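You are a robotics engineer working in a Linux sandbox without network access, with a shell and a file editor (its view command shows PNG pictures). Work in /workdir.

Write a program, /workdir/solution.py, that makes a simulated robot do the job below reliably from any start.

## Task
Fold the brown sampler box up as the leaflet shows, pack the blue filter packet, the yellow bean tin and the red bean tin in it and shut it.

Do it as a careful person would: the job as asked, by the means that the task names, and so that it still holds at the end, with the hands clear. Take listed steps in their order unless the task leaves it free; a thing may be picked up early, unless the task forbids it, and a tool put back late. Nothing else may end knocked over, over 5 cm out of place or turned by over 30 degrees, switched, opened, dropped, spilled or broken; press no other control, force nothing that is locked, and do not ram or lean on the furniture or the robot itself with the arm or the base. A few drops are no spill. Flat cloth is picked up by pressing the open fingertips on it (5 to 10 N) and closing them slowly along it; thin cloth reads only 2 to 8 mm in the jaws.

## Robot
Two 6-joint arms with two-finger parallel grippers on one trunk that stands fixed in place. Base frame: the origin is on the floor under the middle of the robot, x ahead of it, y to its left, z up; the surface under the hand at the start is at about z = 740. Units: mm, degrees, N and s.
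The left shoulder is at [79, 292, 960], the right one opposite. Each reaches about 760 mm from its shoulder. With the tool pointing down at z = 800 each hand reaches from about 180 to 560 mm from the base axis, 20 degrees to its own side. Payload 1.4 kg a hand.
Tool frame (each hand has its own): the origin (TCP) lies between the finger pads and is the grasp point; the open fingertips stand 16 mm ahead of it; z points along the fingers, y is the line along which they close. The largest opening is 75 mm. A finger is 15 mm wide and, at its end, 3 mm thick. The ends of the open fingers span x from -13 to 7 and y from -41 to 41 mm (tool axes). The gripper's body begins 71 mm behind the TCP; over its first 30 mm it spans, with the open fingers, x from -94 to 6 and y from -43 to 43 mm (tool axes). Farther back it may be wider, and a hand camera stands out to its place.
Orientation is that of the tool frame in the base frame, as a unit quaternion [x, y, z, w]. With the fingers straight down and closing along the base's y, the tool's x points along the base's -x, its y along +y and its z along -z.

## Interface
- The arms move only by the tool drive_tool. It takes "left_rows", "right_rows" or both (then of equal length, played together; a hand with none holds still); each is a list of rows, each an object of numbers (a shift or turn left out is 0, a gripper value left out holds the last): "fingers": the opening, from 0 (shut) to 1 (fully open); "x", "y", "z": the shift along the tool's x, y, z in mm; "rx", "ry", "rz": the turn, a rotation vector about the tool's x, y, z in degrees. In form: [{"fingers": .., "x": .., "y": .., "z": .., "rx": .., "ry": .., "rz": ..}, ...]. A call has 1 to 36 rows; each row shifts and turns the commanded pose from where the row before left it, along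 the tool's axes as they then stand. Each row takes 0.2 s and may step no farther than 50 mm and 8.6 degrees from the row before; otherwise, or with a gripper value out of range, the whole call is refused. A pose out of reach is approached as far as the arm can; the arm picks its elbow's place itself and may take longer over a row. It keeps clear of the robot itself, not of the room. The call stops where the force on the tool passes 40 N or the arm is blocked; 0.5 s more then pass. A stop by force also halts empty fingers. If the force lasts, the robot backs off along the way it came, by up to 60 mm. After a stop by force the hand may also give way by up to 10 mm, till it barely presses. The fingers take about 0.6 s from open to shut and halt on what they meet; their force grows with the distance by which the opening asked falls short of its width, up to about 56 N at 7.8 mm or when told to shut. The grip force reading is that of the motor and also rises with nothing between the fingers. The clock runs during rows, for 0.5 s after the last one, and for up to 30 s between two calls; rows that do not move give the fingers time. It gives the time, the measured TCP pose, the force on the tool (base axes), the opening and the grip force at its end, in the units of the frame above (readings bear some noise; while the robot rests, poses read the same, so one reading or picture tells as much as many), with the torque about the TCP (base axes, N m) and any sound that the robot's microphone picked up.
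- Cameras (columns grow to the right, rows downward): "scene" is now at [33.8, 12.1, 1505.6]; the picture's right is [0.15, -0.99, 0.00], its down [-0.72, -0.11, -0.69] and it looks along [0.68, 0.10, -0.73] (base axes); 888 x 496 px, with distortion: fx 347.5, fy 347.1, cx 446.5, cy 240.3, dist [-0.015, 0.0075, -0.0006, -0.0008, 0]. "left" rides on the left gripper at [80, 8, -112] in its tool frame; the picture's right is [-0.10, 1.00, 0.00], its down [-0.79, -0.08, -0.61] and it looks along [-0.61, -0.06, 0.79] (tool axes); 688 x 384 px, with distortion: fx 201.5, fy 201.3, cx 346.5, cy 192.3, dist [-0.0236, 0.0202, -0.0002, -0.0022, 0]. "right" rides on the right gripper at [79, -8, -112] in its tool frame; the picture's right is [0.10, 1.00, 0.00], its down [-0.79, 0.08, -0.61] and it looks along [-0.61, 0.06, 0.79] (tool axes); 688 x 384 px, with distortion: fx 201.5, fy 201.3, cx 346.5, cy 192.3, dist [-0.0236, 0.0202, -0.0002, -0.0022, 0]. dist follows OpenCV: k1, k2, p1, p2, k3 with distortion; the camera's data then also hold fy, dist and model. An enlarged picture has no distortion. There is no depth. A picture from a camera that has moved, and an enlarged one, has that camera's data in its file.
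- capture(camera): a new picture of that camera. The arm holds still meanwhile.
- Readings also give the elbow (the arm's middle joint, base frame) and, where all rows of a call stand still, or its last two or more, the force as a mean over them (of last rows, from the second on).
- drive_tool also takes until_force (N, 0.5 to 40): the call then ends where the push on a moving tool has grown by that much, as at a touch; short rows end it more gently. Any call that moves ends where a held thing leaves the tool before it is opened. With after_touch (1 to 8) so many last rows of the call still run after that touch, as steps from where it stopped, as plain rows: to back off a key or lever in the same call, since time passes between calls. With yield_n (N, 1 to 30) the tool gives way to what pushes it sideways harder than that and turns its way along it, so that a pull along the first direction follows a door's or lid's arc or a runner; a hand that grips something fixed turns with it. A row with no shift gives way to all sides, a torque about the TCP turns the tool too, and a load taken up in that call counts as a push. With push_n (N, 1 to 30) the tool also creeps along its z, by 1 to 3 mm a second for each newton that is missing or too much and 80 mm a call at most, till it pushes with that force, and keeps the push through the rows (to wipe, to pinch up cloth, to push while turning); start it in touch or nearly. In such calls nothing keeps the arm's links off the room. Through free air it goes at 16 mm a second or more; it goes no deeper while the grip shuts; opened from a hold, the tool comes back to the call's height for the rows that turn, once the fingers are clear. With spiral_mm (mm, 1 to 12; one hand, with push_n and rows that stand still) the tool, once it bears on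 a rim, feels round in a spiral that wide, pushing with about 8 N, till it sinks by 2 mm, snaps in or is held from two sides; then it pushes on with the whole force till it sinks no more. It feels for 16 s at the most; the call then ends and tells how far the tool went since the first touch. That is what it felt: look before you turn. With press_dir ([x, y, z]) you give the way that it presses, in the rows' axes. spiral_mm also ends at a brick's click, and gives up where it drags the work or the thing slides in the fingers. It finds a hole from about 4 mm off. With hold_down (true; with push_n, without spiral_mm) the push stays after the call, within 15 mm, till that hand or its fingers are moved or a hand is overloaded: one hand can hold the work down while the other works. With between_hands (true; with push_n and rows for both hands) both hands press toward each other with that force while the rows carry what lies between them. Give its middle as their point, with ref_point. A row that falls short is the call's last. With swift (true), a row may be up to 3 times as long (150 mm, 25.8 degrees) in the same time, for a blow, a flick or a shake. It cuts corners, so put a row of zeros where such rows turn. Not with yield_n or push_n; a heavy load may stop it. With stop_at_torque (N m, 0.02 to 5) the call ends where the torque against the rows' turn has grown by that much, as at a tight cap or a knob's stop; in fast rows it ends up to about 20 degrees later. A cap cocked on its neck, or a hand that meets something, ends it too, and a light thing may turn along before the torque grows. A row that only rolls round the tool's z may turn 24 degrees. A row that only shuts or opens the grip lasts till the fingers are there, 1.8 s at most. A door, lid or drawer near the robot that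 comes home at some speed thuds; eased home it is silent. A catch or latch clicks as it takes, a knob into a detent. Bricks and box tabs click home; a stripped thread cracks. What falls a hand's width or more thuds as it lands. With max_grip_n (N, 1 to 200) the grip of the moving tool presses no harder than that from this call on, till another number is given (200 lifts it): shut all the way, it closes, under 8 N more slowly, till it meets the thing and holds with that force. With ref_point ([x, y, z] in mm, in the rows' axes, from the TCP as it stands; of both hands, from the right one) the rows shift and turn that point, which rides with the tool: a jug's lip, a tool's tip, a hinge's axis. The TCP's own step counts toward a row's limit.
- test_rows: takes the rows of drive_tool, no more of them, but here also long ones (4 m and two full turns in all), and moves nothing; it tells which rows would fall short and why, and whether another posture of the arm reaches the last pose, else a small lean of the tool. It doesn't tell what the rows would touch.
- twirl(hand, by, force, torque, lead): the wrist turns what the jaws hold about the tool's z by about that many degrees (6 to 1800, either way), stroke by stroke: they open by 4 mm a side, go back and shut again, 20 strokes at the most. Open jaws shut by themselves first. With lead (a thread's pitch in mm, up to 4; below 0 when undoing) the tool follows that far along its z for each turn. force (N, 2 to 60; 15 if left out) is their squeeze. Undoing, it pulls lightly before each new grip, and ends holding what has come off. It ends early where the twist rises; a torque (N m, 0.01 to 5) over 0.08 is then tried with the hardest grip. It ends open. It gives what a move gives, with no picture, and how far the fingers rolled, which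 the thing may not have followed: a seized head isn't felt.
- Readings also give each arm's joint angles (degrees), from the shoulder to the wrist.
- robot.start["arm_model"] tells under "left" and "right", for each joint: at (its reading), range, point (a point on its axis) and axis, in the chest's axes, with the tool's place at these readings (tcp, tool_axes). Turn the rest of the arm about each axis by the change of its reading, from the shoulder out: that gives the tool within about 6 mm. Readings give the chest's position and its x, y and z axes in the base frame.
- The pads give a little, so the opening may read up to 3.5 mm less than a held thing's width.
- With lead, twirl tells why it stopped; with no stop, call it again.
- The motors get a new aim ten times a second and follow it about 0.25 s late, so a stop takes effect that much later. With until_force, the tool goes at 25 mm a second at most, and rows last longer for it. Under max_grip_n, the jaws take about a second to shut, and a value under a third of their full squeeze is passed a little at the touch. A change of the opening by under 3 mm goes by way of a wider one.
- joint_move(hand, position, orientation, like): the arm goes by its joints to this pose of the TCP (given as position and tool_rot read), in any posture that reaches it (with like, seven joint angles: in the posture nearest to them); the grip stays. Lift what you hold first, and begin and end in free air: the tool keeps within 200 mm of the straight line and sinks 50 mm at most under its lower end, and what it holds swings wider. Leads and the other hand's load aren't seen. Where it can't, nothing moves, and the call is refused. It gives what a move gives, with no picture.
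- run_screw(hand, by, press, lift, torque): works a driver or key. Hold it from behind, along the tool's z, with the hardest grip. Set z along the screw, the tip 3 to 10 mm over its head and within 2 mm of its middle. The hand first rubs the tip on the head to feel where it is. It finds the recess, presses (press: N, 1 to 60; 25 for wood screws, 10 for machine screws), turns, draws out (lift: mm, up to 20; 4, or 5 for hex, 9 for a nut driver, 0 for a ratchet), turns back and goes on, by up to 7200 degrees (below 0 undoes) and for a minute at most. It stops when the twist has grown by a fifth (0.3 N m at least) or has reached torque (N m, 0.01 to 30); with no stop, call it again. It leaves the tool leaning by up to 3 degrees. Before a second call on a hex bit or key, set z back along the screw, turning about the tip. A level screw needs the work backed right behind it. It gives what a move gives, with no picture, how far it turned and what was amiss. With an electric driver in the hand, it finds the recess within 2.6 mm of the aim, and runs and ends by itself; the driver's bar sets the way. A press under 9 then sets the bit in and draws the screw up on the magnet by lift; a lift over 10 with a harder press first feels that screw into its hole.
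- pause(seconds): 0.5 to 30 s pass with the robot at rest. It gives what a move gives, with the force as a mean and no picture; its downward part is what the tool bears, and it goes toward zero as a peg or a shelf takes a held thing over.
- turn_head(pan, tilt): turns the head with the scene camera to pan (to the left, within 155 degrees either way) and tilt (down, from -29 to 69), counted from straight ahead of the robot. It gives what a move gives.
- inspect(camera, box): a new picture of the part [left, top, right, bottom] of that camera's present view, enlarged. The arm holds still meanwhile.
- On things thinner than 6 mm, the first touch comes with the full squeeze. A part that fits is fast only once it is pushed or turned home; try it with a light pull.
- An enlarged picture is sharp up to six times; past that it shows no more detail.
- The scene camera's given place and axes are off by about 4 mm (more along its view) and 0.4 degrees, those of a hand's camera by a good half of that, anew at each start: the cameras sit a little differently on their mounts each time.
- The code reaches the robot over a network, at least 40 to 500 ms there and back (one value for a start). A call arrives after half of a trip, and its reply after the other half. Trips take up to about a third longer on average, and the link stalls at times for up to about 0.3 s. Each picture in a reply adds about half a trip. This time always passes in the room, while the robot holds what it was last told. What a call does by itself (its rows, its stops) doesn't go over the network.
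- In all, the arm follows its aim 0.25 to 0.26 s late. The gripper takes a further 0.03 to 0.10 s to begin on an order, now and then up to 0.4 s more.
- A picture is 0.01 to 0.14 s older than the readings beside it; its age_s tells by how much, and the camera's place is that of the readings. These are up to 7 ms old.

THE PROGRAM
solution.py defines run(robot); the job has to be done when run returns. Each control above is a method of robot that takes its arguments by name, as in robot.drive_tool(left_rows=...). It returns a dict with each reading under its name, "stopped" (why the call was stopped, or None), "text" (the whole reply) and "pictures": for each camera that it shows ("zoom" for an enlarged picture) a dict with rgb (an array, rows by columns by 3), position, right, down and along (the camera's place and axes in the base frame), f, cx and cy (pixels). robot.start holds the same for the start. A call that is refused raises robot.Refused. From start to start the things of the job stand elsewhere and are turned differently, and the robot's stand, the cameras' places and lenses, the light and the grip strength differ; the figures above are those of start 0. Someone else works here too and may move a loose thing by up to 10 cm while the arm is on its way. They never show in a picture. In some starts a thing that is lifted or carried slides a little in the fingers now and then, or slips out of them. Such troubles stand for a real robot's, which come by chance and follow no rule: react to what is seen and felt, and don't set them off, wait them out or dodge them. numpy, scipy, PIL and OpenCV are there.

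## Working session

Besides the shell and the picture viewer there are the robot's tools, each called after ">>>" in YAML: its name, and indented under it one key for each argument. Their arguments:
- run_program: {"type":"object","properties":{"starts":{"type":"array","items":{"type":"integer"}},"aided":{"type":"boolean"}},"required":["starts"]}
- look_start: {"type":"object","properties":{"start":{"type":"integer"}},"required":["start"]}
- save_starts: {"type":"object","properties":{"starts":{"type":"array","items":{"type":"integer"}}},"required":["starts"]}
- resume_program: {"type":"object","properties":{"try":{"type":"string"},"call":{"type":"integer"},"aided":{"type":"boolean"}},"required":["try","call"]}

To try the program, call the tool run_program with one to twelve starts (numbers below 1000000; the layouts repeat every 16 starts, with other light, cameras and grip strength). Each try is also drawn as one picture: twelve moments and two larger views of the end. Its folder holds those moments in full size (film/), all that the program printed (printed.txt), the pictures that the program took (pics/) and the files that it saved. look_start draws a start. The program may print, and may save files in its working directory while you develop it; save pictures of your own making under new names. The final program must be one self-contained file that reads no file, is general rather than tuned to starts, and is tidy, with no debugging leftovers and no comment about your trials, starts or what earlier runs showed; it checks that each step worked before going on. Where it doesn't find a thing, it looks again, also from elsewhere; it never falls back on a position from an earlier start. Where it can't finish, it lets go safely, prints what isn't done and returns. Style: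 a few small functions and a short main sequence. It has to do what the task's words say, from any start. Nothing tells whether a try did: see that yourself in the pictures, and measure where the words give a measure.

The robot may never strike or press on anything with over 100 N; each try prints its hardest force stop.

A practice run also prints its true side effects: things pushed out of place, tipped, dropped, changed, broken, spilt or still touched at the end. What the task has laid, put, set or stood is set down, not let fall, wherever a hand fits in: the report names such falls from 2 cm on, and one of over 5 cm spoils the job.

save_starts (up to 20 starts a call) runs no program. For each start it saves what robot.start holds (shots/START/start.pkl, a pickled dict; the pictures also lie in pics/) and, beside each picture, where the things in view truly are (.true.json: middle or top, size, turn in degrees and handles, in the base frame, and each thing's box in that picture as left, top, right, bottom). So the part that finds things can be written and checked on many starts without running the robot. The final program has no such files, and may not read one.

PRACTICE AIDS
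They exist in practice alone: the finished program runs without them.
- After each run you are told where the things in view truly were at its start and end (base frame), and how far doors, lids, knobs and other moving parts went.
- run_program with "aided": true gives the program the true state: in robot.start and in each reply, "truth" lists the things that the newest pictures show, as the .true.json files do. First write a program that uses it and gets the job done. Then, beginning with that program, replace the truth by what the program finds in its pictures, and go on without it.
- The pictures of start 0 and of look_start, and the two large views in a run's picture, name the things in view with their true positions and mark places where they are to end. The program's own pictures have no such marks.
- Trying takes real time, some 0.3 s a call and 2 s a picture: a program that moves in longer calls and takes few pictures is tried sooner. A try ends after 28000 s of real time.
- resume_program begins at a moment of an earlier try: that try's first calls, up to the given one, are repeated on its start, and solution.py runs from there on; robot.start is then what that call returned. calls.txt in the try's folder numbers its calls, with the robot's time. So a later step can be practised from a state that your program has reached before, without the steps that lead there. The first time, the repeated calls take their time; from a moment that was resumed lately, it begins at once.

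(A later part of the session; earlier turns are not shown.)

```bash
cd /workdir && ls runs | grep 065 && wc -l src/*.py && cat src/c_steps.py
```

```text
065_start140
065_start141
065_start142
065_start143
065_start144
065_start146
065_start148
065_start152
065_start153
065_start154
065_start155
065_start167
  406 src/a_arm.py
  109 src/b_model.py
  214 src/b_scene.py
  201 src/b_sight.py
   96 src/b_truth.py
  807 src/c_steps.py
   69 src/z_debug.py
   19 src/z_hooks.py
 1921 total
# ---------------------------------------------------------------- holding and carrying the box

DOWN = (0, 0, -1)
Flap = namedtuple("Flap", "x y heading length")  # a place on a crease, the way and the length of the panel beyond it
FLAPS = {"near wall": Flap(-86.5, -55, 180, 53), "far wall": Flap(86.5, -60, 0, 53),
         "near wing": Flap(-82, -265, 180, 44.7), "far wing": Flap(82, -268, 0, 44.7),
         "lid flap": Flap(-20, -316.5, -90, 44.1), "inner wall": Flap(-45, 148, 90, 56.2)}


def crease(box, flap):
    """A frame on a crease: x along the flat panel, away from the crease, and z up."""
    return box @ pose_of(rz(flap.heading), [flap.x, flap.y, 0])


def along(distance, angle):
    """The point (x, z) of a panel at this distance from its crease when it is bent up by the angle."""
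    return np.array([distance * cos(angle), distance * sin(angle) + CARD / 2])


def astride(frame, facing, point, roll=0, offset=0, depth=0, lean=0):
    """A tool pose that closes across a crease, its camera to the side `facing` and rolled about the crease.

    The middle of the fingertips lies `offset` inside of the point (x, z) and `depth` beyond it.
    """
    out, z = np.array([cos(roll), 0, sin(roll)]), np.array([sin(roll), 0, -cos(roll)])
    return frame @ tool([point[0], 0, point[1]] - offset * out + depth * z, z, [0, facing, 0], lean)


def hover(bot, scene, hand, pose, height):
    """Go to above a pose, and make sure that the box has not been moved meanwhile."""
    bot.let_go(hand)
    bot.travel(hand, pose, height)
    if scene.locate() > 12:
        raise Trouble("the box has moved")


def press_on(bot, scene, hand, pose, press, corner=TIP):
    """Keep the box still by pressing the shut fingertips on it; gives how much higher than thought they met it."""
    behind = shifted(raised(pose, 6), -85 * pose[:3, 2])
    bot.let_go(hand)
    bot.travel(hand, shifted(behind, [-20, 50 * SIDE[hand], 0]), pose[2, 3] - TABLE + 80)
    bot.go(**{hand: [0, behind, raised(pose, 6)]}, grip=FULL_GRIP)
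    offset = bot.land(hand, pose)
    bot.go(**{hand: aim(raised(pose, offset), (0, 0, -press), corner)})
    bot.arms[hand].holding = "press"
    return offset


def hold(bot, scene, hand, spot, tilt):
    """Press on a spot of the flat card, leaning away from the other hand."""
    side, corner = SIDE[hand], (7, 0, 16)
    if bot.arms[hand].holding != spot:
        press_on(bot, scene, hand, scene.box @ tool(spot, [0, -side * sin(tilt), -cos(tilt)], [0, side, 0], at=corner),
                 20, corner)
        bot.arms[hand].holding = spot


def hold_front(bot, scene):
    """Keep the box still by clamping its finished front wall in the left hand."""
    def pose():
        return astride(crease(scene.box, Flap(35, 91.5, 90, 53)), 1, (-3.5, 20), lean=-15)

    if bot.arms["left"].holding == "clamp":
        return
    hover(bot, scene, "left", pose(), 90)
    bot.go(left=[35, raised(pose(), 50), pose(), 0], grip=FULL_GRIP)
    if not 5 < bot.width("left") < 13:
        raise Trouble("the front wall is not in the fingers")
    bot.go(left=aim(pose(), (0, 0, -19)))
    bot.arms["left"].holding = "clamp"


def slide(bot, scene, hand, place):
    """Take the box, which is clamped in the hand, to another place on the table."""
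    grip, (far, angle) = inv(scene.box) @ bot.goal(hand), apart(scene.box, place)
    bot.go(**{hand: [box @ grip for box in between(scene.box, place, int(max(far / 15, angle / 3)) + 1)]}, step=40)
    scene.box = place


def stands_at(scene, place):
    far, angle = apart(scene.box, place)
    return far < 20 and angle < 6


def move_over(bot, scene):
    """Slide the tray to its second place, where the left hand can reach the lid."""
    bot.park("right")
    hold_front(bot, scene)
    bot.go(left=raised(bot.goal("left"), 2))
    slide(bot, scene, "left", scene.second_home)
    bot.go(left=[raised(bot.goal("left"), -2), 35, 35, raised(bot.goal("left"), 75)])
    bot.arms["left"].holding = None
    scene.look()


def has_strayed(bot, scene):
    """Whether the tray has left its second place by much, or so that its far wing is hard to pinch."""
    far, angle = apart(scene.box, scene.second_home)
    _, _, room = stance(bot.arms["right"], crease(scene.box, FLAPS["far wing"]))
    return far > 45 or angle > 12 or (room < 5 and scene.bend("far wing") < 25)


def in_place(action):
    """The action, after sliding the tray back if it has strayed."""
    def act(bot, scene, *arguments):
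        if has_strayed(bot, scene):
            move_over(bot, scene)
        action(bot, scene, *arguments)

    return act


# ---------------------------------------------------------------- walls, wings and flap

def best_facing(arm, poses):
    """The side for the camera that leaves most room for the poses which `poses(facing)` gives."""
    return max((1, -1), key=lambda facing: min(arm.room(arm.within_reach(pose)) for pose in poses(facing)))


def stance(arm, frame):
    """The side for the camera and the least lean with which the arm can pinch at a crease, and the room it has."""
    def poses(facing, lean=0):
        return [astride(frame, facing, (u, 0), roll, lean=lean) for u, roll in ((25, 0), (10, 35))]

    facing = best_facing(arm, poses)
    rooms = {lean: min(map(arm.room, poses(facing, lean))) for lean in (0, -8, -16, -24)}
    lean = next((lean for lean in rooms if rooms[lean] > 0), 0)
    return facing, lean, rooms[lean]


def rolling(flap, edge, width, most):
    """Rolls of a hand that has nipped a panel's edge at this width, each with the opening that keeps the edge."""
    inside, rise, rolls = edge[0] - width - 2, max(0, edge[1] - 2.5), []
    for roll in np.linspace(0, most, int(np.ceil(most / 8)) + 1)[1:]:
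        pad = np.array([inside - rise * sin(roll), CARD / 2 + rise * cos(roll)])
        ahead = pad @ [cos(roll), sin(roll)]
        rolls.append((roll, np.sqrt(max(0, ahead ** 2 - pad @ pad + flap.length ** 2)) - ahead))
    return rolls


def pinch(bot, scene, name, flap, tilts):
    """Start a flat panel on its way up: nip its edge against a finger pressed on the card, and roll the hand."""
    def at(point, roll, offset):
        return astride(crease(scene.box, flap), facing, point, roll, offset, lean=lean)

    hand, press, angle = "left" if name == "inner wall" else "right", (0, 0, -20), scene.bend(name)
    edge, most = along(flap.length, angle), 30 if angle < 3 else 35
    facing, lean, _ = stance(bot.arms[hand], crease(scene.box, flap))
    start = partial(at, (edge[0] + 7, 0), -2.2 + next(tilts) * (angle < 3), 37.5)
    bot.park(OTHER[hand])
    hover(bot, scene, hand, start(), 70)
    scene.expect({name: scene.angles[name] + 8})
    bot.go(**{hand: [aim(raised(start(), edge[1] + 25), width=75), raised(start(), 7)]}, grip=FULL_GRIP)
    bot.go(**{hand: aim(raised(start(), bot.land(hand, start())), press)})
    bot.go(**{hand: flap.length - 8}, grip=12)
    finger = np.array([0, -facing * (bot.width(hand) / 2 + 2), 16])
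    pivot = apply(inv(crease(scene.box, flap)) @ bot.pose(hand), finger)[[0, 2]]
    rolls = rolling(flap, edge, bot.width(hand), most)
    bot.go(**{hand: [aim(at(pivot, roll, -gap / 2 - 1), press, finger) for roll, gap in rolls]}, grip=12, turn=8.4)
    away = [aim(at(pivot, most, -rolls[-1][1] / 2), (0, 0, -6), finger, bot.width(hand) + 5),
            aim(at(pivot + [-4, 8], most, -39), width=75), at(pivot + [-4, 14], 15, -39), at(pivot + [0, 70], 0, -25)]
    bot.go(**{hand: away}, grip=FULL_GRIP)
    scene.look()
    if "far" in name:  # it looks much the same from 20 to 45 degrees
        scene.angles[name] = min(scene.angles[name], 20 if angle < 3 else max(29, angle))


def loosen(bot, scene, name, flap, angle=23):
    """Pinch a panel till it stands at this angle; one that is hardly higher at the outset has slipped from a clamp."""
    tilts, aims = cycle((0, 0, -1, 1, -2, 0, -1, 2)), iter([angle + 10])
    repeat(bot, scene, f"lifting the {name}", lambda: scene.bend(name) > next(aims, angle),
           pinch, name, flap, tilts, tries=16)


def clamp(bot, scene, name, flap, facing):
    """Take a loosened panel by its edge and turn it upright."""
    hand, angle = "right", scene.bend(name)

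    def gap(a):
        return (depth * sin(90 - tilt - a) + CARD) / cos(90 - tilt - a)

    def pose(a, deep):
        return astride(crease(scene.box, flap), facing, along(flap.length, a), -tilt, gap(a) / 2, deep)

    for tilt in np.minimum(np.clip(70 - angle, -20, 15), (15, 10, 5)):
        depth = min(24, (along(flap.length, angle)[1] - 4) / cos(tilt))
        if bot.arms[hand].room(pose(angle, depth)) > 0:
            break
    bot.park("left")
    hover(bot, scene, hand, pose(angle, depth), 80)
    scene.expect({name: angle + 10})
    bot.go(right=[aim(pose(angle, -8), width=abs(gap(angle)) + 24), pose(angle, depth)], grip=FULL_GRIP)
    bot.go(right=0, grip=25)
    upright = astride(crease(scene.box, flap), facing, along(flap.length, 90) + [0, 3], depth=depth)
    bot.go(right=[raised(pose(a, depth), 2) for a in np.linspace(angle, 90 - tilt, 4)[1:]] + [upright], step=8)
    bot.go(right=0, grip=FULL_GRIP)
    if bot.width(hand) < 1.2:
        raise Trouble(f"the {name} is not in the fingers")
    slip = bot.pose(hand)[2, 3] - upright[2, 3] - 1
    if slip > 0:
        bot.go(right=raised(upright, 1.3 * slip))


def bring_home(bot, scene):
    """Take the blank by a side wall to where both hands can work on it; the wall nudges it as it springs back."""
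    arm, name = bot.arms["right"], "near wall" if scene.box[0, 3] > 350 else "far wall"
    place = shifted(scene.home, [18 * np.sign(FLAPS[name].x), 0, 0])

    def room(flap, facing):
        _, lean, pinching = stance(arm, crease(scene.box, flap))
        return min(min(pinching, 12) + lean / 2, arm.room(astride(crease(scene.box, flap), facing, (35, 10), -15)),
                   arm.room(astride(crease(place, flap), facing, (0, 30))))

    flap, facing = max(((FLAPS[name]._replace(y=y), facing) for y in (-55, -25, 25, 55) for facing in (1, -1)),
                       key=lambda choice: min(room(*choice), 12))
    loosen(bot, scene, name, flap)
    clamp(bot, scene, name, flap, facing)
    slide(bot, scene, "right", place)
    bot.go(right=[raised(bot.goal("right"), -3), 45, 45, raised(bot.goal("right"), 60)])
    scene.box = scene.home
    scene.expect({name: 47})
    scene.look()


def overbend(bot, scene, flap, facing, spot, most, press, dwell):
    """Bend the clamped panel far past upright and keep it there for a while, so that it springs back to upright."""
    frame, opening = crease(scene.box, flap), 28
    reach, finger = flap.length - 15, (0, -facing * opening / 2, 16)

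    def push(angle, inward=0, down=0):
        face = along(reach, angle) + CARD / 2 * np.array([sin(angle), -cos(angle)])
        return aim(astride(frame, facing, face, 0, opening / 2), frame[:3, :3] @ [-inward, 0, -down], finger)

    hold(bot, scene, "left", spot, 35)
    bot.go(right=aim(astride(frame, facing, along(reach, 90)), width=opening), grip=FULL_GRIP)
    bot.go(right=[push(110, 5, 1), push(130, 4.5, 3), push(148, 4, 5), push(most, press / 3.5, press)], step=8)
    if dwell:
        bot.call("pause", seconds=dwell)
    bot.go(right=[push(angle) for angle in np.linspace(most, 100, 4)[1:]]
           + [astride(frame, facing, along(reach + rise, 90)) for rise in (0, 60)], step=20)
    bot.let_go("left")
    scene.look()


def fold_wall(bot, scene, name, spot, most, press):
    """Fold a side wall up; its ears splay as they meet the card below."""
    loosen(bot, scene, name, FLAPS[name])
    clamp(bot, scene, name, FLAPS[name], 1)
    slide(bot, scene, "right", shifted(scene.home, [-8 * (name == "near wall"), 0, 0]))
    bot.go(right=raised(bot.goal("right"), -3))
    scene.expect({name: 90, name.replace("wall", "front ear"): -20, name.replace("wall", "back ear"): -20})
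    scene.locate()
    overbend(bot, scene, FLAPS[name], 1, spot, most, press, press)


@in_place
def fold_flap(bot, scene, name, facing, spot, most, dwell):
    """Fold a wing or the flap of the lid up; a second fold is milder, since it adds to the first."""
    most -= 10 * (scene.bend(name) > 75)
    loosen(bot, scene, name, FLAPS[name])
    clamp(bot, scene, name, FLAPS[name], facing)
    bot.go(right=raised(bot.goal("right"), -3))
    scene.locate()
    scene.expect({name: most - 80})
    overbend(bot, scene, FLAPS[name], facing, spot, most, 6, dwell)


# ---------------------------------------------------------------- ears and front wall

# The hand, the signs of the ear's corner, whether its camera is toward the ear's tip, the least and the most
# that it turns with the ear, and its lean.
Ear = namedtuple("Ear", "hand sx sy facing least most lean")
EARS = {"far front ear": Ear("left", 1, 1, 1, -10, 120, -12), "near front ear": Ear("left", -1, 1, -1, 28, 105, 0),
        "near back ear": Ear("right", -1, -1, -1, 10, 105, -15), "far back ear": Ear("right", 1, -1, 1, -10, 120, 0)}


def at_ear(scene, ear, angle, width=None, z=25, force=0, radius=50):
    """A waypoint with the fingers astride an ear that is bent inward by the angle."""
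    def way(angle):
        return np.array([-ear.sx * sin(angle), ear.sy * cos(angle), 0])

    pose = tool([ear.sx * 86.5, ear.sy * 88.2, z] + radius * way(angle), DOWN,
                ear.facing * way(np.clip(angle - 5, ear.least, ear.most)), ear.lean)
    return aim(scene.box @ pose, scene.box[:3, :3] @ way(angle + 90) * force, width=width)


def turn_ear(bot, scene, name, insets):
    """Swing an ear far inward between the open fingers. Drawing a front ear down rights its side wall."""
    ear, start = EARS[name], scene.bend(name)
    hand, wall, splayed = ear.hand, "far wall" if ear.sx > 0 else "near wall", start < ear.least - 50
    at = partial(at_ear, scene, ear._replace(facing=1, least=-10, most=20, lean=0) if splayed else ear)
    if hand == "left":
        hold(bot, scene, "right", (0, -50, 3), 38)
    else:
        hold_front(bot, scene)
    hover(bot, scene, hand, at(start).pose, 95)
    scene.expect({wall: scene.angles[wall], name: 10 if splayed else 88})
    bot.go(**{hand: [38, at(start, None, 75), at(start)]}, step=20, grip=FULL_GRIP)
    if splayed:
        bot.go(**{hand: [at(-10), at(15), at(40, 24), at(60), at(35, 38), at(20), at(20, None, 95)]}, step=20)
        return scene.look()
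    swing = [at(angle, width, force=1.5)
             for angle, width in ((15, None), (35, None), (55, 20), (75, 12), (95, 12), (115, None)) if angle > start]
    inset = next(insets)
    swing += ([at(132, 17, 28, 2, 55 - inset), at(147, None, 32, 2.3, 62 - inset)] if ear.sx > 0 else
< truncated lines 328-495 >
...), [0, -91.5, CARD / 2]) @ pose_of(rx(-lid), [0, -53.1, 0])


@in_place
def lift_lid(bot, scene):
    """Lift the lid off the table by its near wing, so that a finger can get behind it."""
    def pose(back, lid):
        return scene.box @ lid_frame(back, lid) @ tool([-82, -110, 20], DOWN, [0, -1, 0], -45)

    back, lid = scene.angles["back wall"], scene.angles["lid"]
    bot.park("right")
    hold(bot, scene, "left", (0, 45, 3), 25)
    hover(bot, scene, "right", pose(back, lid), 100)
    scene.expect({"lid": 0})
    bot.go(right=[aim(raised(pose(back, lid), 45), width=30), pose(back, lid), 0], grip=FULL_GRIP)
    if bot.width("right") < 1.2:
        raise Trouble("the wing is not in the fingers")
    bot.go(right=[pose(*angles) for angles in np.linspace((back, lid), (50, 6), 8)[1:]])
    bot.call("pause", seconds=5)
    bot.go(right=[pose(*angles) for angles in np.linspace((50, 6), (26, 1), 4)[1:]])
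    clear = pose(26, 1) @ twist([0, 0, -50, 0, 0, 0])
    bot.go(right=[24, 24, clear, raised(clear, 40)])
    scene.look()


def behind_lid(scene, back, lid, gap=0, press=0):
    """The shut fingers of the right hand at the lid's outer face, or at its upper edge while it leans back."""
    frame = lid_frame(back, lid)
    if back + lid < 90:
        point = apply(frame, [0, -172, 0]) + [0, -4.4 - gap, -30]
    else:
        point = apply(frame, [0, -142, -4.4 * sin(back + lid) - 1.4 * cos(back + lid) ** 2 - gap])
    return aim(scene.box @ tool(point, [0, sin(16), -cos(16)], [-1, 0, 0]), scene.box[:3, :3] @ frame[:3, 2] * press)


def push_lid(bot, scene, to):
    """Get behind the lid, push the back wall upright and bend the lid over by `to`; gives the angles on the way."""
    start = np.array([scene.angles["back wall"], scene.angles["lid"]])
    hover(bot, scene, "right", behind_lid(scene, *start, 25).pose, 235 * sin(min(start.sum(), 90)) + 25)
    scene.expect({"lid": start[1]})
    middle = np.array([90, max(15, start[1])])
    angles = [*np.linspace(start, middle, 8), *np.linspace(middle, (90, to), int(abs(to - middle[1]) / 7) + 1)[1:]]
    bot.go(right=[behind_lid(scene, *start, 25)._replace(width=0)], grip=FULL_GRIP)
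    bot.go(right=[behind_lid(scene, *pair, 0, 1.2) for pair in angles], step=20)
    if bot.miss("right") > 14:
        raise Trouble("the lid does not follow")
    return angles


@in_place
def raise_back(bot, scene):
    """Stand the back wall up, with the lid on it, long enough to crease it."""
    hold(bot, scene, "left", (0, 45, 3), 25)
    angles = push_lid(bot, scene, 15)
    bot.call("pause", seconds=15)
    bot.go(right=[behind_lid(scene, *pair) for pair in angles[::-1] if pair[0] > 50]
           + [behind_lid(scene, 45, 3, 20), raised(behind_lid(scene, 45, 3, 20).pose, 70)], step=20)
    scene.look()


def on_flap(scene, shift, lid, flap):
    """The shut fingers of the left hand on the outer face of the lid's flap."""
    frame = lid_frame(90, lid) @ pose_of(rx(-flap), [0, -171.9, 0])
    pose = scene.box @ tool(apply(frame, [0, -27, 0]) + shift, SLANT, [-1, 0, 0])
    return aim(pose, scene.box[:3, :3] @ frame[:3, 2] * 2)


def lead_flap(bot, scene, shift):
    """Bend the flap inward while the lid comes down; tells whether it has passed the front wall."""
    flap = scene.bend("lid flap")
    before = shifted(on_flap(scene, shift, 62, flap).pose, [0, 25, 0])
    bot.go(right=behind_lid(scene, 90, 64, 0, 1.2),
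           left=[bot.goal("left"), shifted(bot.goal("left"), [0, 35, 20]), before])
    for stations in (((62, flap), (63, flap + 8), (65, 98), (67, 106), (70, 113)),
                     ((72, 115), (74, 115), (76, 115), (79, 115))):
        bot.go(right=[behind_lid(scene, 90, lid + 3, 0, 2) for lid, _ in stations],
               left=[on_flap(scene, shift, *angles) for angles in stations])
    return bot.miss("right") < 9.5


@in_place
def tuck_lid(bot, scene):
    """Bend the lid over with one hand while the other leads its flap inside the front wall."""
    bot.park("right")
    offset = press_on(bot, scene, "left", scene.box @ tool([0, 82, 57], SLANT, [-1, 0, 0]), 8)
    push_lid(bot, scene, 64)
    bot.arms["left"].holding = None
    if not any(lead_flap(bot, scene, (0, -more, offset - more)) for more in (0, 7, 12)):
        raise Trouble("the flap does not go in")
    bot.go(left=shifted(bot.goal("left"), -90 * bot.goal("left")[:3, 2]), step=15)
    bot.go(right=behind_lid(scene, 90, 87, 0, 3), step=6)
    if bot.miss("right") > 13:
        raise Trouble("the lid does not go in")
    press_lid(bot, scene, 93, 5)


def press_lid(bot, scene, angle, press):
    """Press the tucked lid level with the walls, and give its creases time to set."""
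    scene.expect({"lid": 90})
    bot.go(right=behind_lid(scene, 90, angle, 0, press), step=6)
    bot.call("pause", seconds=15)
    bot.go(right=[behind_lid(scene, 90, 90, gap) for gap in (0, 15, 40, 80)], step=8)
    bot.call("pause", seconds=3)
    scene.look()


def shut_lid(bot, scene):
    """Tuck the lid in, or press it down if it is tucked in already."""
    if lid_bend(scene) < 168:
        return tuck_lid(bot, scene)
    hover(bot, scene, "right", behind_lid(scene, 90, 80, 25).pose, 130)
    bot.go(right=behind_lid(scene, 90, 80, 25)._replace(width=0), grip=FULL_GRIP)
    press_lid(bot, scene, 91, 10)


def lid_bend(scene):
    return scene.angles["back wall"] + scene.angles["lid"]


def lid_shut(scene):
    return scene.angles["back wall"] > 82 and lid_bend(scene) > 177


# ---------------------------------------------------------------- the goods

# Where each is to lie in the box, and the way in which the fingers close on it there.
PLACES = {"blue filter packet": (-33, 30, 90), "yellow bean tin": (43, 28, 90), "red bean tin": (0, -40, 0)}


def grip_on(lean, tilt=0, offset=0):
    """The tool's pose on a good, in a frame under the good whose x is the way in which the fingers close."""
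    height = 5 + max(0, -lean - 45) + abs(tilt) / 4
    return tool([0, offset, height], [sin(tilt), 0, -cos(tilt)], [0, 1, 0], lean)


PLAIN_GRIP = grip_on(-22)  # the wedge-shaped fingers stand evenly about their tips


def all_grips(name):
    """Ways to take a good that lies very near or very far, the plainest first."""
    choices = product((-22, -32, -40, -46, -50, -5, 10, 25), (0, -4, 4, -8, 8), (0, 4 if "tin" in name else 18))
    return [grip_on(*choice) for choice in sorted(choices, key=lambda c: abs(c[0] + 22) + 3 * abs(c[1]) + c[2])]


def room_at(bot, scene, name, pose):
    """The room that the left arm has in this pose, and that its fingers and camera have among the other goods."""
    parts = apply(pose, [[0, 42, 16], [0, -42, 16], CAMERA])
    gaps = [(norm(parts - [*other[:2], TABLE + 10], axis=1) - [40, 40, 65]).min()
            for key, other in scene.goods.items() if key != name]
    return min(bot.arms["left"].room(pose), *gaps)


def best_grasp(bot, scene, name, grips):
    """The good's frame and the first of the grips that there is room for, or None."""
    x, y, yaw = scene.goods[name]
    places = [on_table(x, y, yaw + turn) for turn in range(0, 360, 15 if "tin" in name else 180)]
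    for grip in grips:
        place = max(places, key=lambda place: room_at(bot, scene, name, place @ grip))
        if room_at(bot, scene, name, place @ grip) > 3:
            return place, grip
    return None


def draw_nearer(bot, scene, name):
    """Hook the shut fingers behind the near end of a good that lies badly for a grasp, and pull it round."""
    arm, (x, y, yaw) = bot.arms["left"], scene.goods[name]
    heading = np.degrees(np.arctan2(y - arm.base[1], x - arm.base[0]))
    yaw = heading + (50 if "tin" in name else (yaw - heading + 90) % 180 - 90)
    end = 0 if "tin" in name else 18 * np.sign(yaw - heading)
    points = apply(on_table(x, y, yaw), [[across, end, 7] for across in (52, 20, -15)])

    def poses(facing):
        return [arm.within_reach(tool(point, DOWN, rz(heading) @ [0, facing, 0], -22)) for point in points]

    way = poses(best_facing(arm, poses))
    bot.travel("left", way[0], 70)
    bot.go(left=[aim(raised(way[0], 30), width=0), *way, raised(way[-1], 60)], step=12, grip=FULL_GRIP)
    bot.park("left")
    scene.find_goods()


def pick(bot, scene, name, grips):
    """Lift a good with the left hand, watching it on the way down; gives the grip that it took."""
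    bot.let_go("left")
    for _ in range(4):
        place, grip = best_grasp(bot, scene, name, grips) or (None, None)
        if place is None:
            raise Trouble(f"the {name} is out of reach")
        bot.travel("left", place @ grip, 75)
        for height in (70, 30):
            bot.go(left=aim(raised(place @ grip, height), width=75), step=15, grip=FULL_GRIP)
            scene.look_at_good(name)
            x, y, yaw = scene.goods[name]
            if norm(place[:2, 3] - [x, y]) > 15:
                break
            place = on_table(x, y, yaw_of(place) + ("tin" not in name) * ((yaw - yaw_of(place) + 90) % 180 - 90))
        else:
            pose = raised(place @ grip, CARD * scene.in_box(place[:, 3]))
            bot.go(left=[raised(pose, 25), pose], step=7)
            bot.go(left=0, grip=20)
            bot.go(left=raised(pose, 30), step=15)
            check_held(bot, name)
            return grip
    raise Trouble(f"the {name} does not stay put")


def check_held(bot, name):
    bot.arms["left"].holding = "good" if 44 < bot.width("left") < 60 else None
    if not bot.arms["left"].holding:
        raise Trouble(f"the {name} is not in the fingers")


def put(bot, scene, name, place, grip):
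    """Carry the held good to the place, no higher than needed, set it down and let go."""
    pose, start = place @ grip, bot.goal("left")
    height = 68 if scene.in_box(pose[:, 3]) or scene.in_box(start[:, 3]) else 30
    bot.go(left=[raised(start, max(0, pose[2, 3] + height - start[2, 3])), raised(pose, height)], step=25)
    check_held(bot, name)
    bot.go(left=[raised(pose, 12), raised(pose, 1)], step=10)
    bot.release("left")
    scene.goods[name] = np.r_[place[:2, 3], yaw_of(place)]
    scene.look_at_good(name)


def is_aside(bot, scene, name):
    return scene.goods[name][1] > scene.row - 20 and best_grasp(bot, scene, name, [PLAIN_GRIP]) is not None


def set_aside(bot, scene, name):
    """Move a good out of the way of the folding, to a free place on the left that is in easy reach."""
    if best_grasp(bot, scene, name, all_grips(name)) is None:
        return draw_nearer(bot, scene, name)
    grip = pick(bot, scene, name, all_grips(name))
    others = np.array([good[:2] for key, good in scene.goods.items() if key != name])
    now = yaw_of(bot.goal("left") @ inv(grip))
    places = [on_table(x, scene.row, now + turn) for x in range(int(max(scene.near + 48, 320)), 600, 10)
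              if norm(others - [x, scene.row], axis=1).min() > 88 for turn in sorted(range(-150, 151, 15), key=abs)]
    place = max(places, key=lambda place: min(8, room_at(bot, scene, name, place @ grip),
                                              room_at(bot, scene, name, place @ PLAIN_GRIP)))
    put(bot, scene, name, place, grip)


def is_packed(scene, name):
    x, y, _ = apply(inv(scene.box), [*scene.goods[name][:2], TABLE])
    return np.hypot(x - PLACES[name][0], y - PLACES[name][1]) < 12


@in_place
def pack(bot, scene, name):
    """Carry a good over the front wall to its place in the box."""
    bot.park("right")
    if best_grasp(bot, scene, name, [PLAIN_GRIP]) is None:
        return set_aside(bot, scene, name)
    pick(bot, scene, name, [PLAIN_GRIP])
    x, y, closing = PLACES[name]
    if not scene.in_box(scene.goods[name]):
        bot.go(left=scene.box @ pose_of(rz(closing), [x, 180, 30]) @ PLAIN_GRIP, step=25)
        scene.locate()
    put(bot, scene, name, scene.box @ pose_of(rz(closing), [x, y, CARD]), PLAIN_GRIP)


# ---------------------------------------------------------------- the job

def repeat(bot, scene, what, done, action, *arguments, tries=4):
    """Do an action until the pictures show that it has worked."""
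    for _ in range(tries):
        if done():
            return
        try:
            action(bot, scene, *arguments)
        except Trouble:
            bot.back_off()
            scene.look_again()
    if not done():
        raise GiveUp(what)


def fold(bot, scene, name, least, action, *arguments):
    """Work on a panel till it stands at the least angle; each further go asks a little less."""
    aims = iter(least - 1.5 * np.arange(7))
    repeat(bot, scene, f"folding the {name}", lambda: scene.bend(name) > next(aims), action, name, *arguments, tries=6)


def fold_ear(bot, scene, name, least):
    """Turn an ear in. It may slip off the fingers, so further goes take it at other distances from its crease."""
    fold(bot, scene, name, least, turn_ear, iter((0, 6, 11, 3, -4, 8) if "far" in name else (0, 0, 4, -4, 7, 2)))


def make_room(bot, scene):
    for name in sorted(GOODS, key=lambda name: norm(scene.goods[name][:2] - bot.arms["left"].base[:2])):
        repeat(bot, scene, f"setting the {name} aside", lambda: is_aside(bot, scene, name), set_aside, name, tries=6)
    repeat(bot, scene, "placing the blank", lambda: stands_at(scene, scene.home), bring_home)


def fold_tray(bot, scene):
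    fold(bot, scene, "near wall", 87, fold_wall, (60, 55, 3), 157, 17)
    fold(bot, scene, "far wall", 87, fold_wall, (-40, 55, 3), 154, 16)
    loosen(bot, scene, "inner wall", FLAPS["inner wall"], 19)
    fold_ear(bot, scene, "far front ear", 82)
    fold_ear(bot, scene, "near front ear", 82)
    repeat(bot, scene, "locking the front wall", lambda: front_stands(scene), lock_front)
    fold_ear(bot, scene, "near back ear", 85)
    fold_ear(bot, scene, "far back ear", 85)


def fold_lid(bot, scene):
    repeat(bot, scene, "moving the tray", lambda: stands_at(scene, scene.second_home), move_over)
    fold(bot, scene, "near wing", 87, fold_flap, 1, (64, -160, 3), 172, 1.5)
    fold(bot, scene, "far wing", 87, fold_flap, -1, (-50, -162, 3), 170, 1.5)
    fold(bot, scene, "lid flap", 73, fold_flap, -1, (0, -165, 3), 161, 0)
    repeat(bot, scene, "lifting the lid", lambda: lid_bend(scene) > 10, lift_lid)
    repeat(bot, scene, "raising the back wall", lambda: lid_bend(scene) > 32, raise_back, tries=3)


def pack_and_shut(bot, scene):
    for name in GOODS:
        repeat(bot, scene, f"packing the {name}", lambda: is_packed(scene, name), pack, name, tries=6)
    scene.look()
    scene.find_goods()
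    for name in GOODS:
        repeat(bot, scene, f"packing the {name}", lambda: scene.in_box(scene.goods[name]), pack, name)
    repeat(bot, scene, "shutting the lid", lambda: lid_shut(scene), shut_lid)


def run(robot):
    bot = Bot(robot)
    try:
        scene = Scene(bot)
        make_room(bot, scene)
        fold_tray(bot, scene)
        fold_lid(bot, scene)
        pack_and_shut(bot, scene)
    except (GiveUp, Trouble) as failure:
        print(f"Not done: {failure}, and all that comes after it")
    bot.back_off()
```

```bash
cd /workdir && sed -n 265,440p src/c_steps.py
```

```text
    overbend(bot, scene, FLAPS[name], facing, spot, most, 6, dwell)


# ---------------------------------------------------------------- ears and front wall

# The hand, the signs of the ear's corner, whether its camera is toward the ear's tip, the least and the most
# that it turns with the ear, and its lean.
Ear = namedtuple("Ear", "hand sx sy facing least most lean")
EARS = {"far front ear": Ear("left", 1, 1, 1, -10, 120, -12), "near front ear": Ear("left", -1, 1, -1, 28, 105, 0),
        "near back ear": Ear("right", -1, -1, -1, 10, 105, -15), "far back ear": Ear("right", 1, -1, 1, -10, 120, 0)}


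def at_ear(scene, ear, angle, width=None, z=25, force=0, radius=50):
    """A waypoint with the fingers astride an ear that is bent inward by the angle."""
    def way(angle):
        return np.array([-ear.sx * sin(angle), ear.sy * cos(angle), 0])

    pose = tool([ear.sx * 86.5, ear.sy * 88.2, z] + radius * way(angle), DOWN,
                ear.facing * way(np.clip(angle - 5, ear.least, ear.most)), ear.lean)
    return aim(scene.box @ pose, scene.box[:3, :3] @ way(angle + 90) * force, width=width)


def turn_ear(bot, scene, name, insets):
    """Swing an ear far inward between the open fingers. Drawing a front ear down rights its side wall."""
    ear, start = EARS[name], scene.bend(name)
    hand, wall, splayed = ear.hand, "far wall" if ear.sx > 0 else "near wall", start < ear.least - 50
    at = partial(at_ear, scene, ear._replace(facing=1, least=-10, most=20, lean=0) if splayed else ear)
    if hand == "left":
        hold(bot, scene, "right", (0, -50, 3), 38)
    else:
        hold_front(bot, scene)
    hover(bot, scene, hand, at(start).pose, 95)
    scene.expect({wall: scene.angles[wall], name: 10 if splayed else 88})
    bot.go(**{hand: [38, at(start, None, 75), at(start)]}, step=20, grip=FULL_GRIP)
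    if splayed:
        bot.go(**{hand: [at(-10), at(15), at(40, 24), at(60), at(35, 38), at(20), at(20, None, 95)]}, step=20)
        return scene.look()
    swing = [at(angle, width, force=1.5)
             for angle, width in ((15, None), (35, None), (55, 20), (75, 12), (95, 12), (115, None)) if angle > start]
    inset = next(insets)
    swing += ([at(132, 17, 28, 2, 55 - inset), at(147, None, 32, 2.3, 62 - inset)] if ear.sx > 0 else
              [at(132, 16, 25, 2.5, 51 - inset), at(152, None, 25, 3, 52 - inset)])
    bot.go(**{hand: swing}, step=12)
    bot.call("pause", seconds=12)
    bot.go(**{hand: [at(130, None, 28, 0, 54), at(110, None, 32, 0, 48), at(93, None, 36, 0, 45)]}, step=20)
    if "front" in name:
        bot.go(**{hand: 0}, grip=8)
        bot.go(**{hand: at(93, None, 18, 0, 45)}, step=6)
    bot.go(**{hand: [20, 20, at(93, None, 95)]}, grip=FULL_GRIP)
    scene.look()


FRONT = Flap(0, 91.5, 90, 53)


def jaws(frame, point, tilt, width, finger, force=(0, 0)):
    """A waypoint of the left hand at the front wall, with its outer (1) or inner (-1) fingertip at the point."""
    return aim(astride(frame, 1, point, -tilt, finger * width / 2, lean=-15), frame[:3, :3] @ [force[0], 0, force[1]],
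               width=width)


def over_front(scene, offset, tilt):
    """The front wall's crease, corrected for a hand with this tilt by the height at which it felt the table."""
    return raised(crease(scene.box, FRONT), 0.35 * offset - 2.6 * min(1, tilt / 35))


def under_front(frame, radius, angle, width):
    """A waypoint with the back of the upper fingertip against the outer face of the rising front."""
    return aim(astride(frame, 1, along(radius, angle), -50, -width / 2 - 3, lean=-15), width=width)


def on_inner_wall(scene, offset, *stations):
    """A way for the inner fingertip on the inner wall, while the outer one backs the upright front wall.

    Each station gives the bends of wall top and inner wall, the fingertip's distance from the crease between
    them, the hand's tilt, the outer finger's gap, and the force outward and upward.
    """
    def toward(angle):
        return np.array([-sin(angle), cos(angle)])

    way = []
    for top, inner, distance, tilt, gap, *force in np.vstack([np.linspace(a, b, 4)[1:]
                                                              for a, b in zip(stations, stations[1:])]):
        point = [gap, 54.4] + 7 * toward(top) + distance * toward(top + inner) + CARD / 2 * toward(top + inner - 90)
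        width = max(19, (gap + CARD / 2 - point[0]) / cos(tilt))
        way.append(jaws(over_front(scene, offset, tilt), point, tilt, 3.4 * round(width / 3.4), -1, force))
    return way


def raise_front(bot, scene, offset):
    """Get under the loosened inner wall and raise the front wall with it."""
    under, angle = partial(under_front, raised(crease(scene.box, FRONT), offset)), scene.bend("inner wall")
    radius = 53.5 + 53.4 * cos(angle) - (53.4 * sin(angle) - 8) / 1.5
    bot.go(left=[under(120, 3.3, 0), under(radius + 2, 4, 0), under(radius + 1, 12, 0), under(radius, 22, 0),
                 under(radius, 34, 0)], step=8)
    if bot.miss("left") > 10:
        raise Trouble("the fingers did not get under the inner wall")
    bot.go(left=[under(radius, 48, 0), *(under(radius, a, 20.4) for a in (62, 76, 88)),
                 under(radius - 1, 72, 20.4), under(radius - 4, 58, 20.4)], step=12)


def start_top(bot, scene, offset):
    """Push the front wall upright by the root of the inner wall, and start the wall top over."""
    bot.go(left=[under_front(over_front(scene, offset, 50), 69, angle, 20.4) for angle in (52, 66, 80, 94)], step=12)
    bot.go(left=on_inner_wall(scene, offset, (8, 20, 8, 48, 0.5, -2.2, -2), (30, 26, 8, 48, 0.5, -8, -7.5),
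                              (55, 28, 8, 48, 1, -5, -12)), step=4)


def bend_top(bot, scene, offset):
    """Bend the wall top over the ears, then walk the inner fingertip down the inner wall."""
    level = (90, 32, 8, 48, 1, 0, -12)
    bot.go(left=on_inner_wall(scene, offset, (55, 28, 8, 48, 1, -5, -12), level), step=4)
    if bot.miss("left") > 4.5:  # the fingertip sticks on the crease
        return catch_inner_wall(bot, scene, offset, 60, 20)
    bot.go(left=on_inner_wall(scene, offset, level, (92, 30, 18, 26, 2, -4, -5), (92, 40, 30, 12, 2, -3, -2.5),
                              (92, 46, 43, 0, 2, 0, -1.3)), step=5)


def raise_front_again(bot, scene, offset):
    """Push a front wall that has sprung back upright again, by its outer face."""
    frame, start = over_front(scene, offset, 40), min(scene.angles["front wall"], 60) - 14
    way = [jaws(frame, along(52, angle), 40, 26, 1, (-2 * (angle > start), 0)) for angle in np.linspace(start, 86, 5)]
    bot.go(left=[raised(way[0].pose, 20), *way, jaws(frame, (3, 55), 40, 26, 1, (-2, 0))], step=8)
    if bot.miss("left") > 10:
        raise Trouble("the front wall does not rise")


def catch_inner_wall(bot, scene, offset, top, inner):
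    """Set the inner fingertip on the inner wall afresh, and walk it down; the two creases stand at these angles."""
    first = (top, inner, 11, 44, 1.5, -1, 0)
    bot.go(left=on_inner_wall(scene, offset, first, first, (78, max(inner + 10, 45), 25, 20, 2, -3, -3),
                              (85, max(inner + 5, 55), 43, 0, 2, 0, -1.3)), step=5)


def latch_front(bot, scene, offset):
    """Squeeze the inner wall against the ears, and stroke it down in a light grip till its tabs click home."""
    def astride_wall(z, width, gap=0, push=0):
        way = jaws(over_front(scene, offset, 0), (1.4 + gap, z), 0, max(width or 0, 9.8), 1, (0, -push))
        return way._replace(width=width)

    bot.go(left=[astride_wall(z, width, 1.1) for z, width in ((19, 35), (17, 31), (15, 27), (15, 23))]
           + [astride_wall(z, width, 0.6) for z, width in ((16, 19), (17, 15), (17, 11))])
    if bot.miss("left") > 14:
        raise Trouble("the inner wall does not go down")
    for _ in range(3):
        bot.go(left=[astride_wall(17, 0), 0, 0], grip=FULL_GRIP)
        if bot.width("left") < 5:
            raise Trouble("the front wall is not in the fingers")
        for z, width, push, grip in ((14, 7.5, 6, 6), (11, None, 16, 12), (24, 13, 0, 12)):
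            if bot.clicks < 2:
                bot.go(left=astride_wall(z, width, 0, push), grip=grip)
        if bot.clicks > 1:
            break
    bot.go(left=[28, 28, astride_wall(22, None), 45, jaws(crease(scene.box, FRONT), (22, 95), 0, 45, 1)],
           step=15, grip=FULL_GRIP)


def roll_front(bot, scene):
    """Fold the front wall up and roll it over, starting from whatever state it is in."""
    def beyond():
        return jaws(crease(scene.box, FRONT), (124, 0), 50, 6, 1).pose

    hold(bot, scene, "right", (0, -50, 3), 38)
    hover(bot, scene, "left", beyond(), 100)
    scene.expect({"front wall": scene.angles["front wall"]})
    bot.go(left=[aim(raised(beyond(), 40), width=0), raised(beyond(), 5)], grip=FULL_GRIP)
    offset, bot.clicks = bot.land("left", beyond()), 0
    if scene.angles["front wall"] < 20:
        raise_front(bot, scene, offset)
    else:
        bot.go(left=raised(beyond(), 25))
    (start_top if scene.bend("inner wall") < 60 else raise_front_again)(bot, scene, offset)
    if scene.bend("inner wall") < 90:
        bend_top(bot, scene, offset)
    else:
        catch_inner_wall(bot, scene, offset, 50, min(scene.bend("inner wall") - 50, 70))
```

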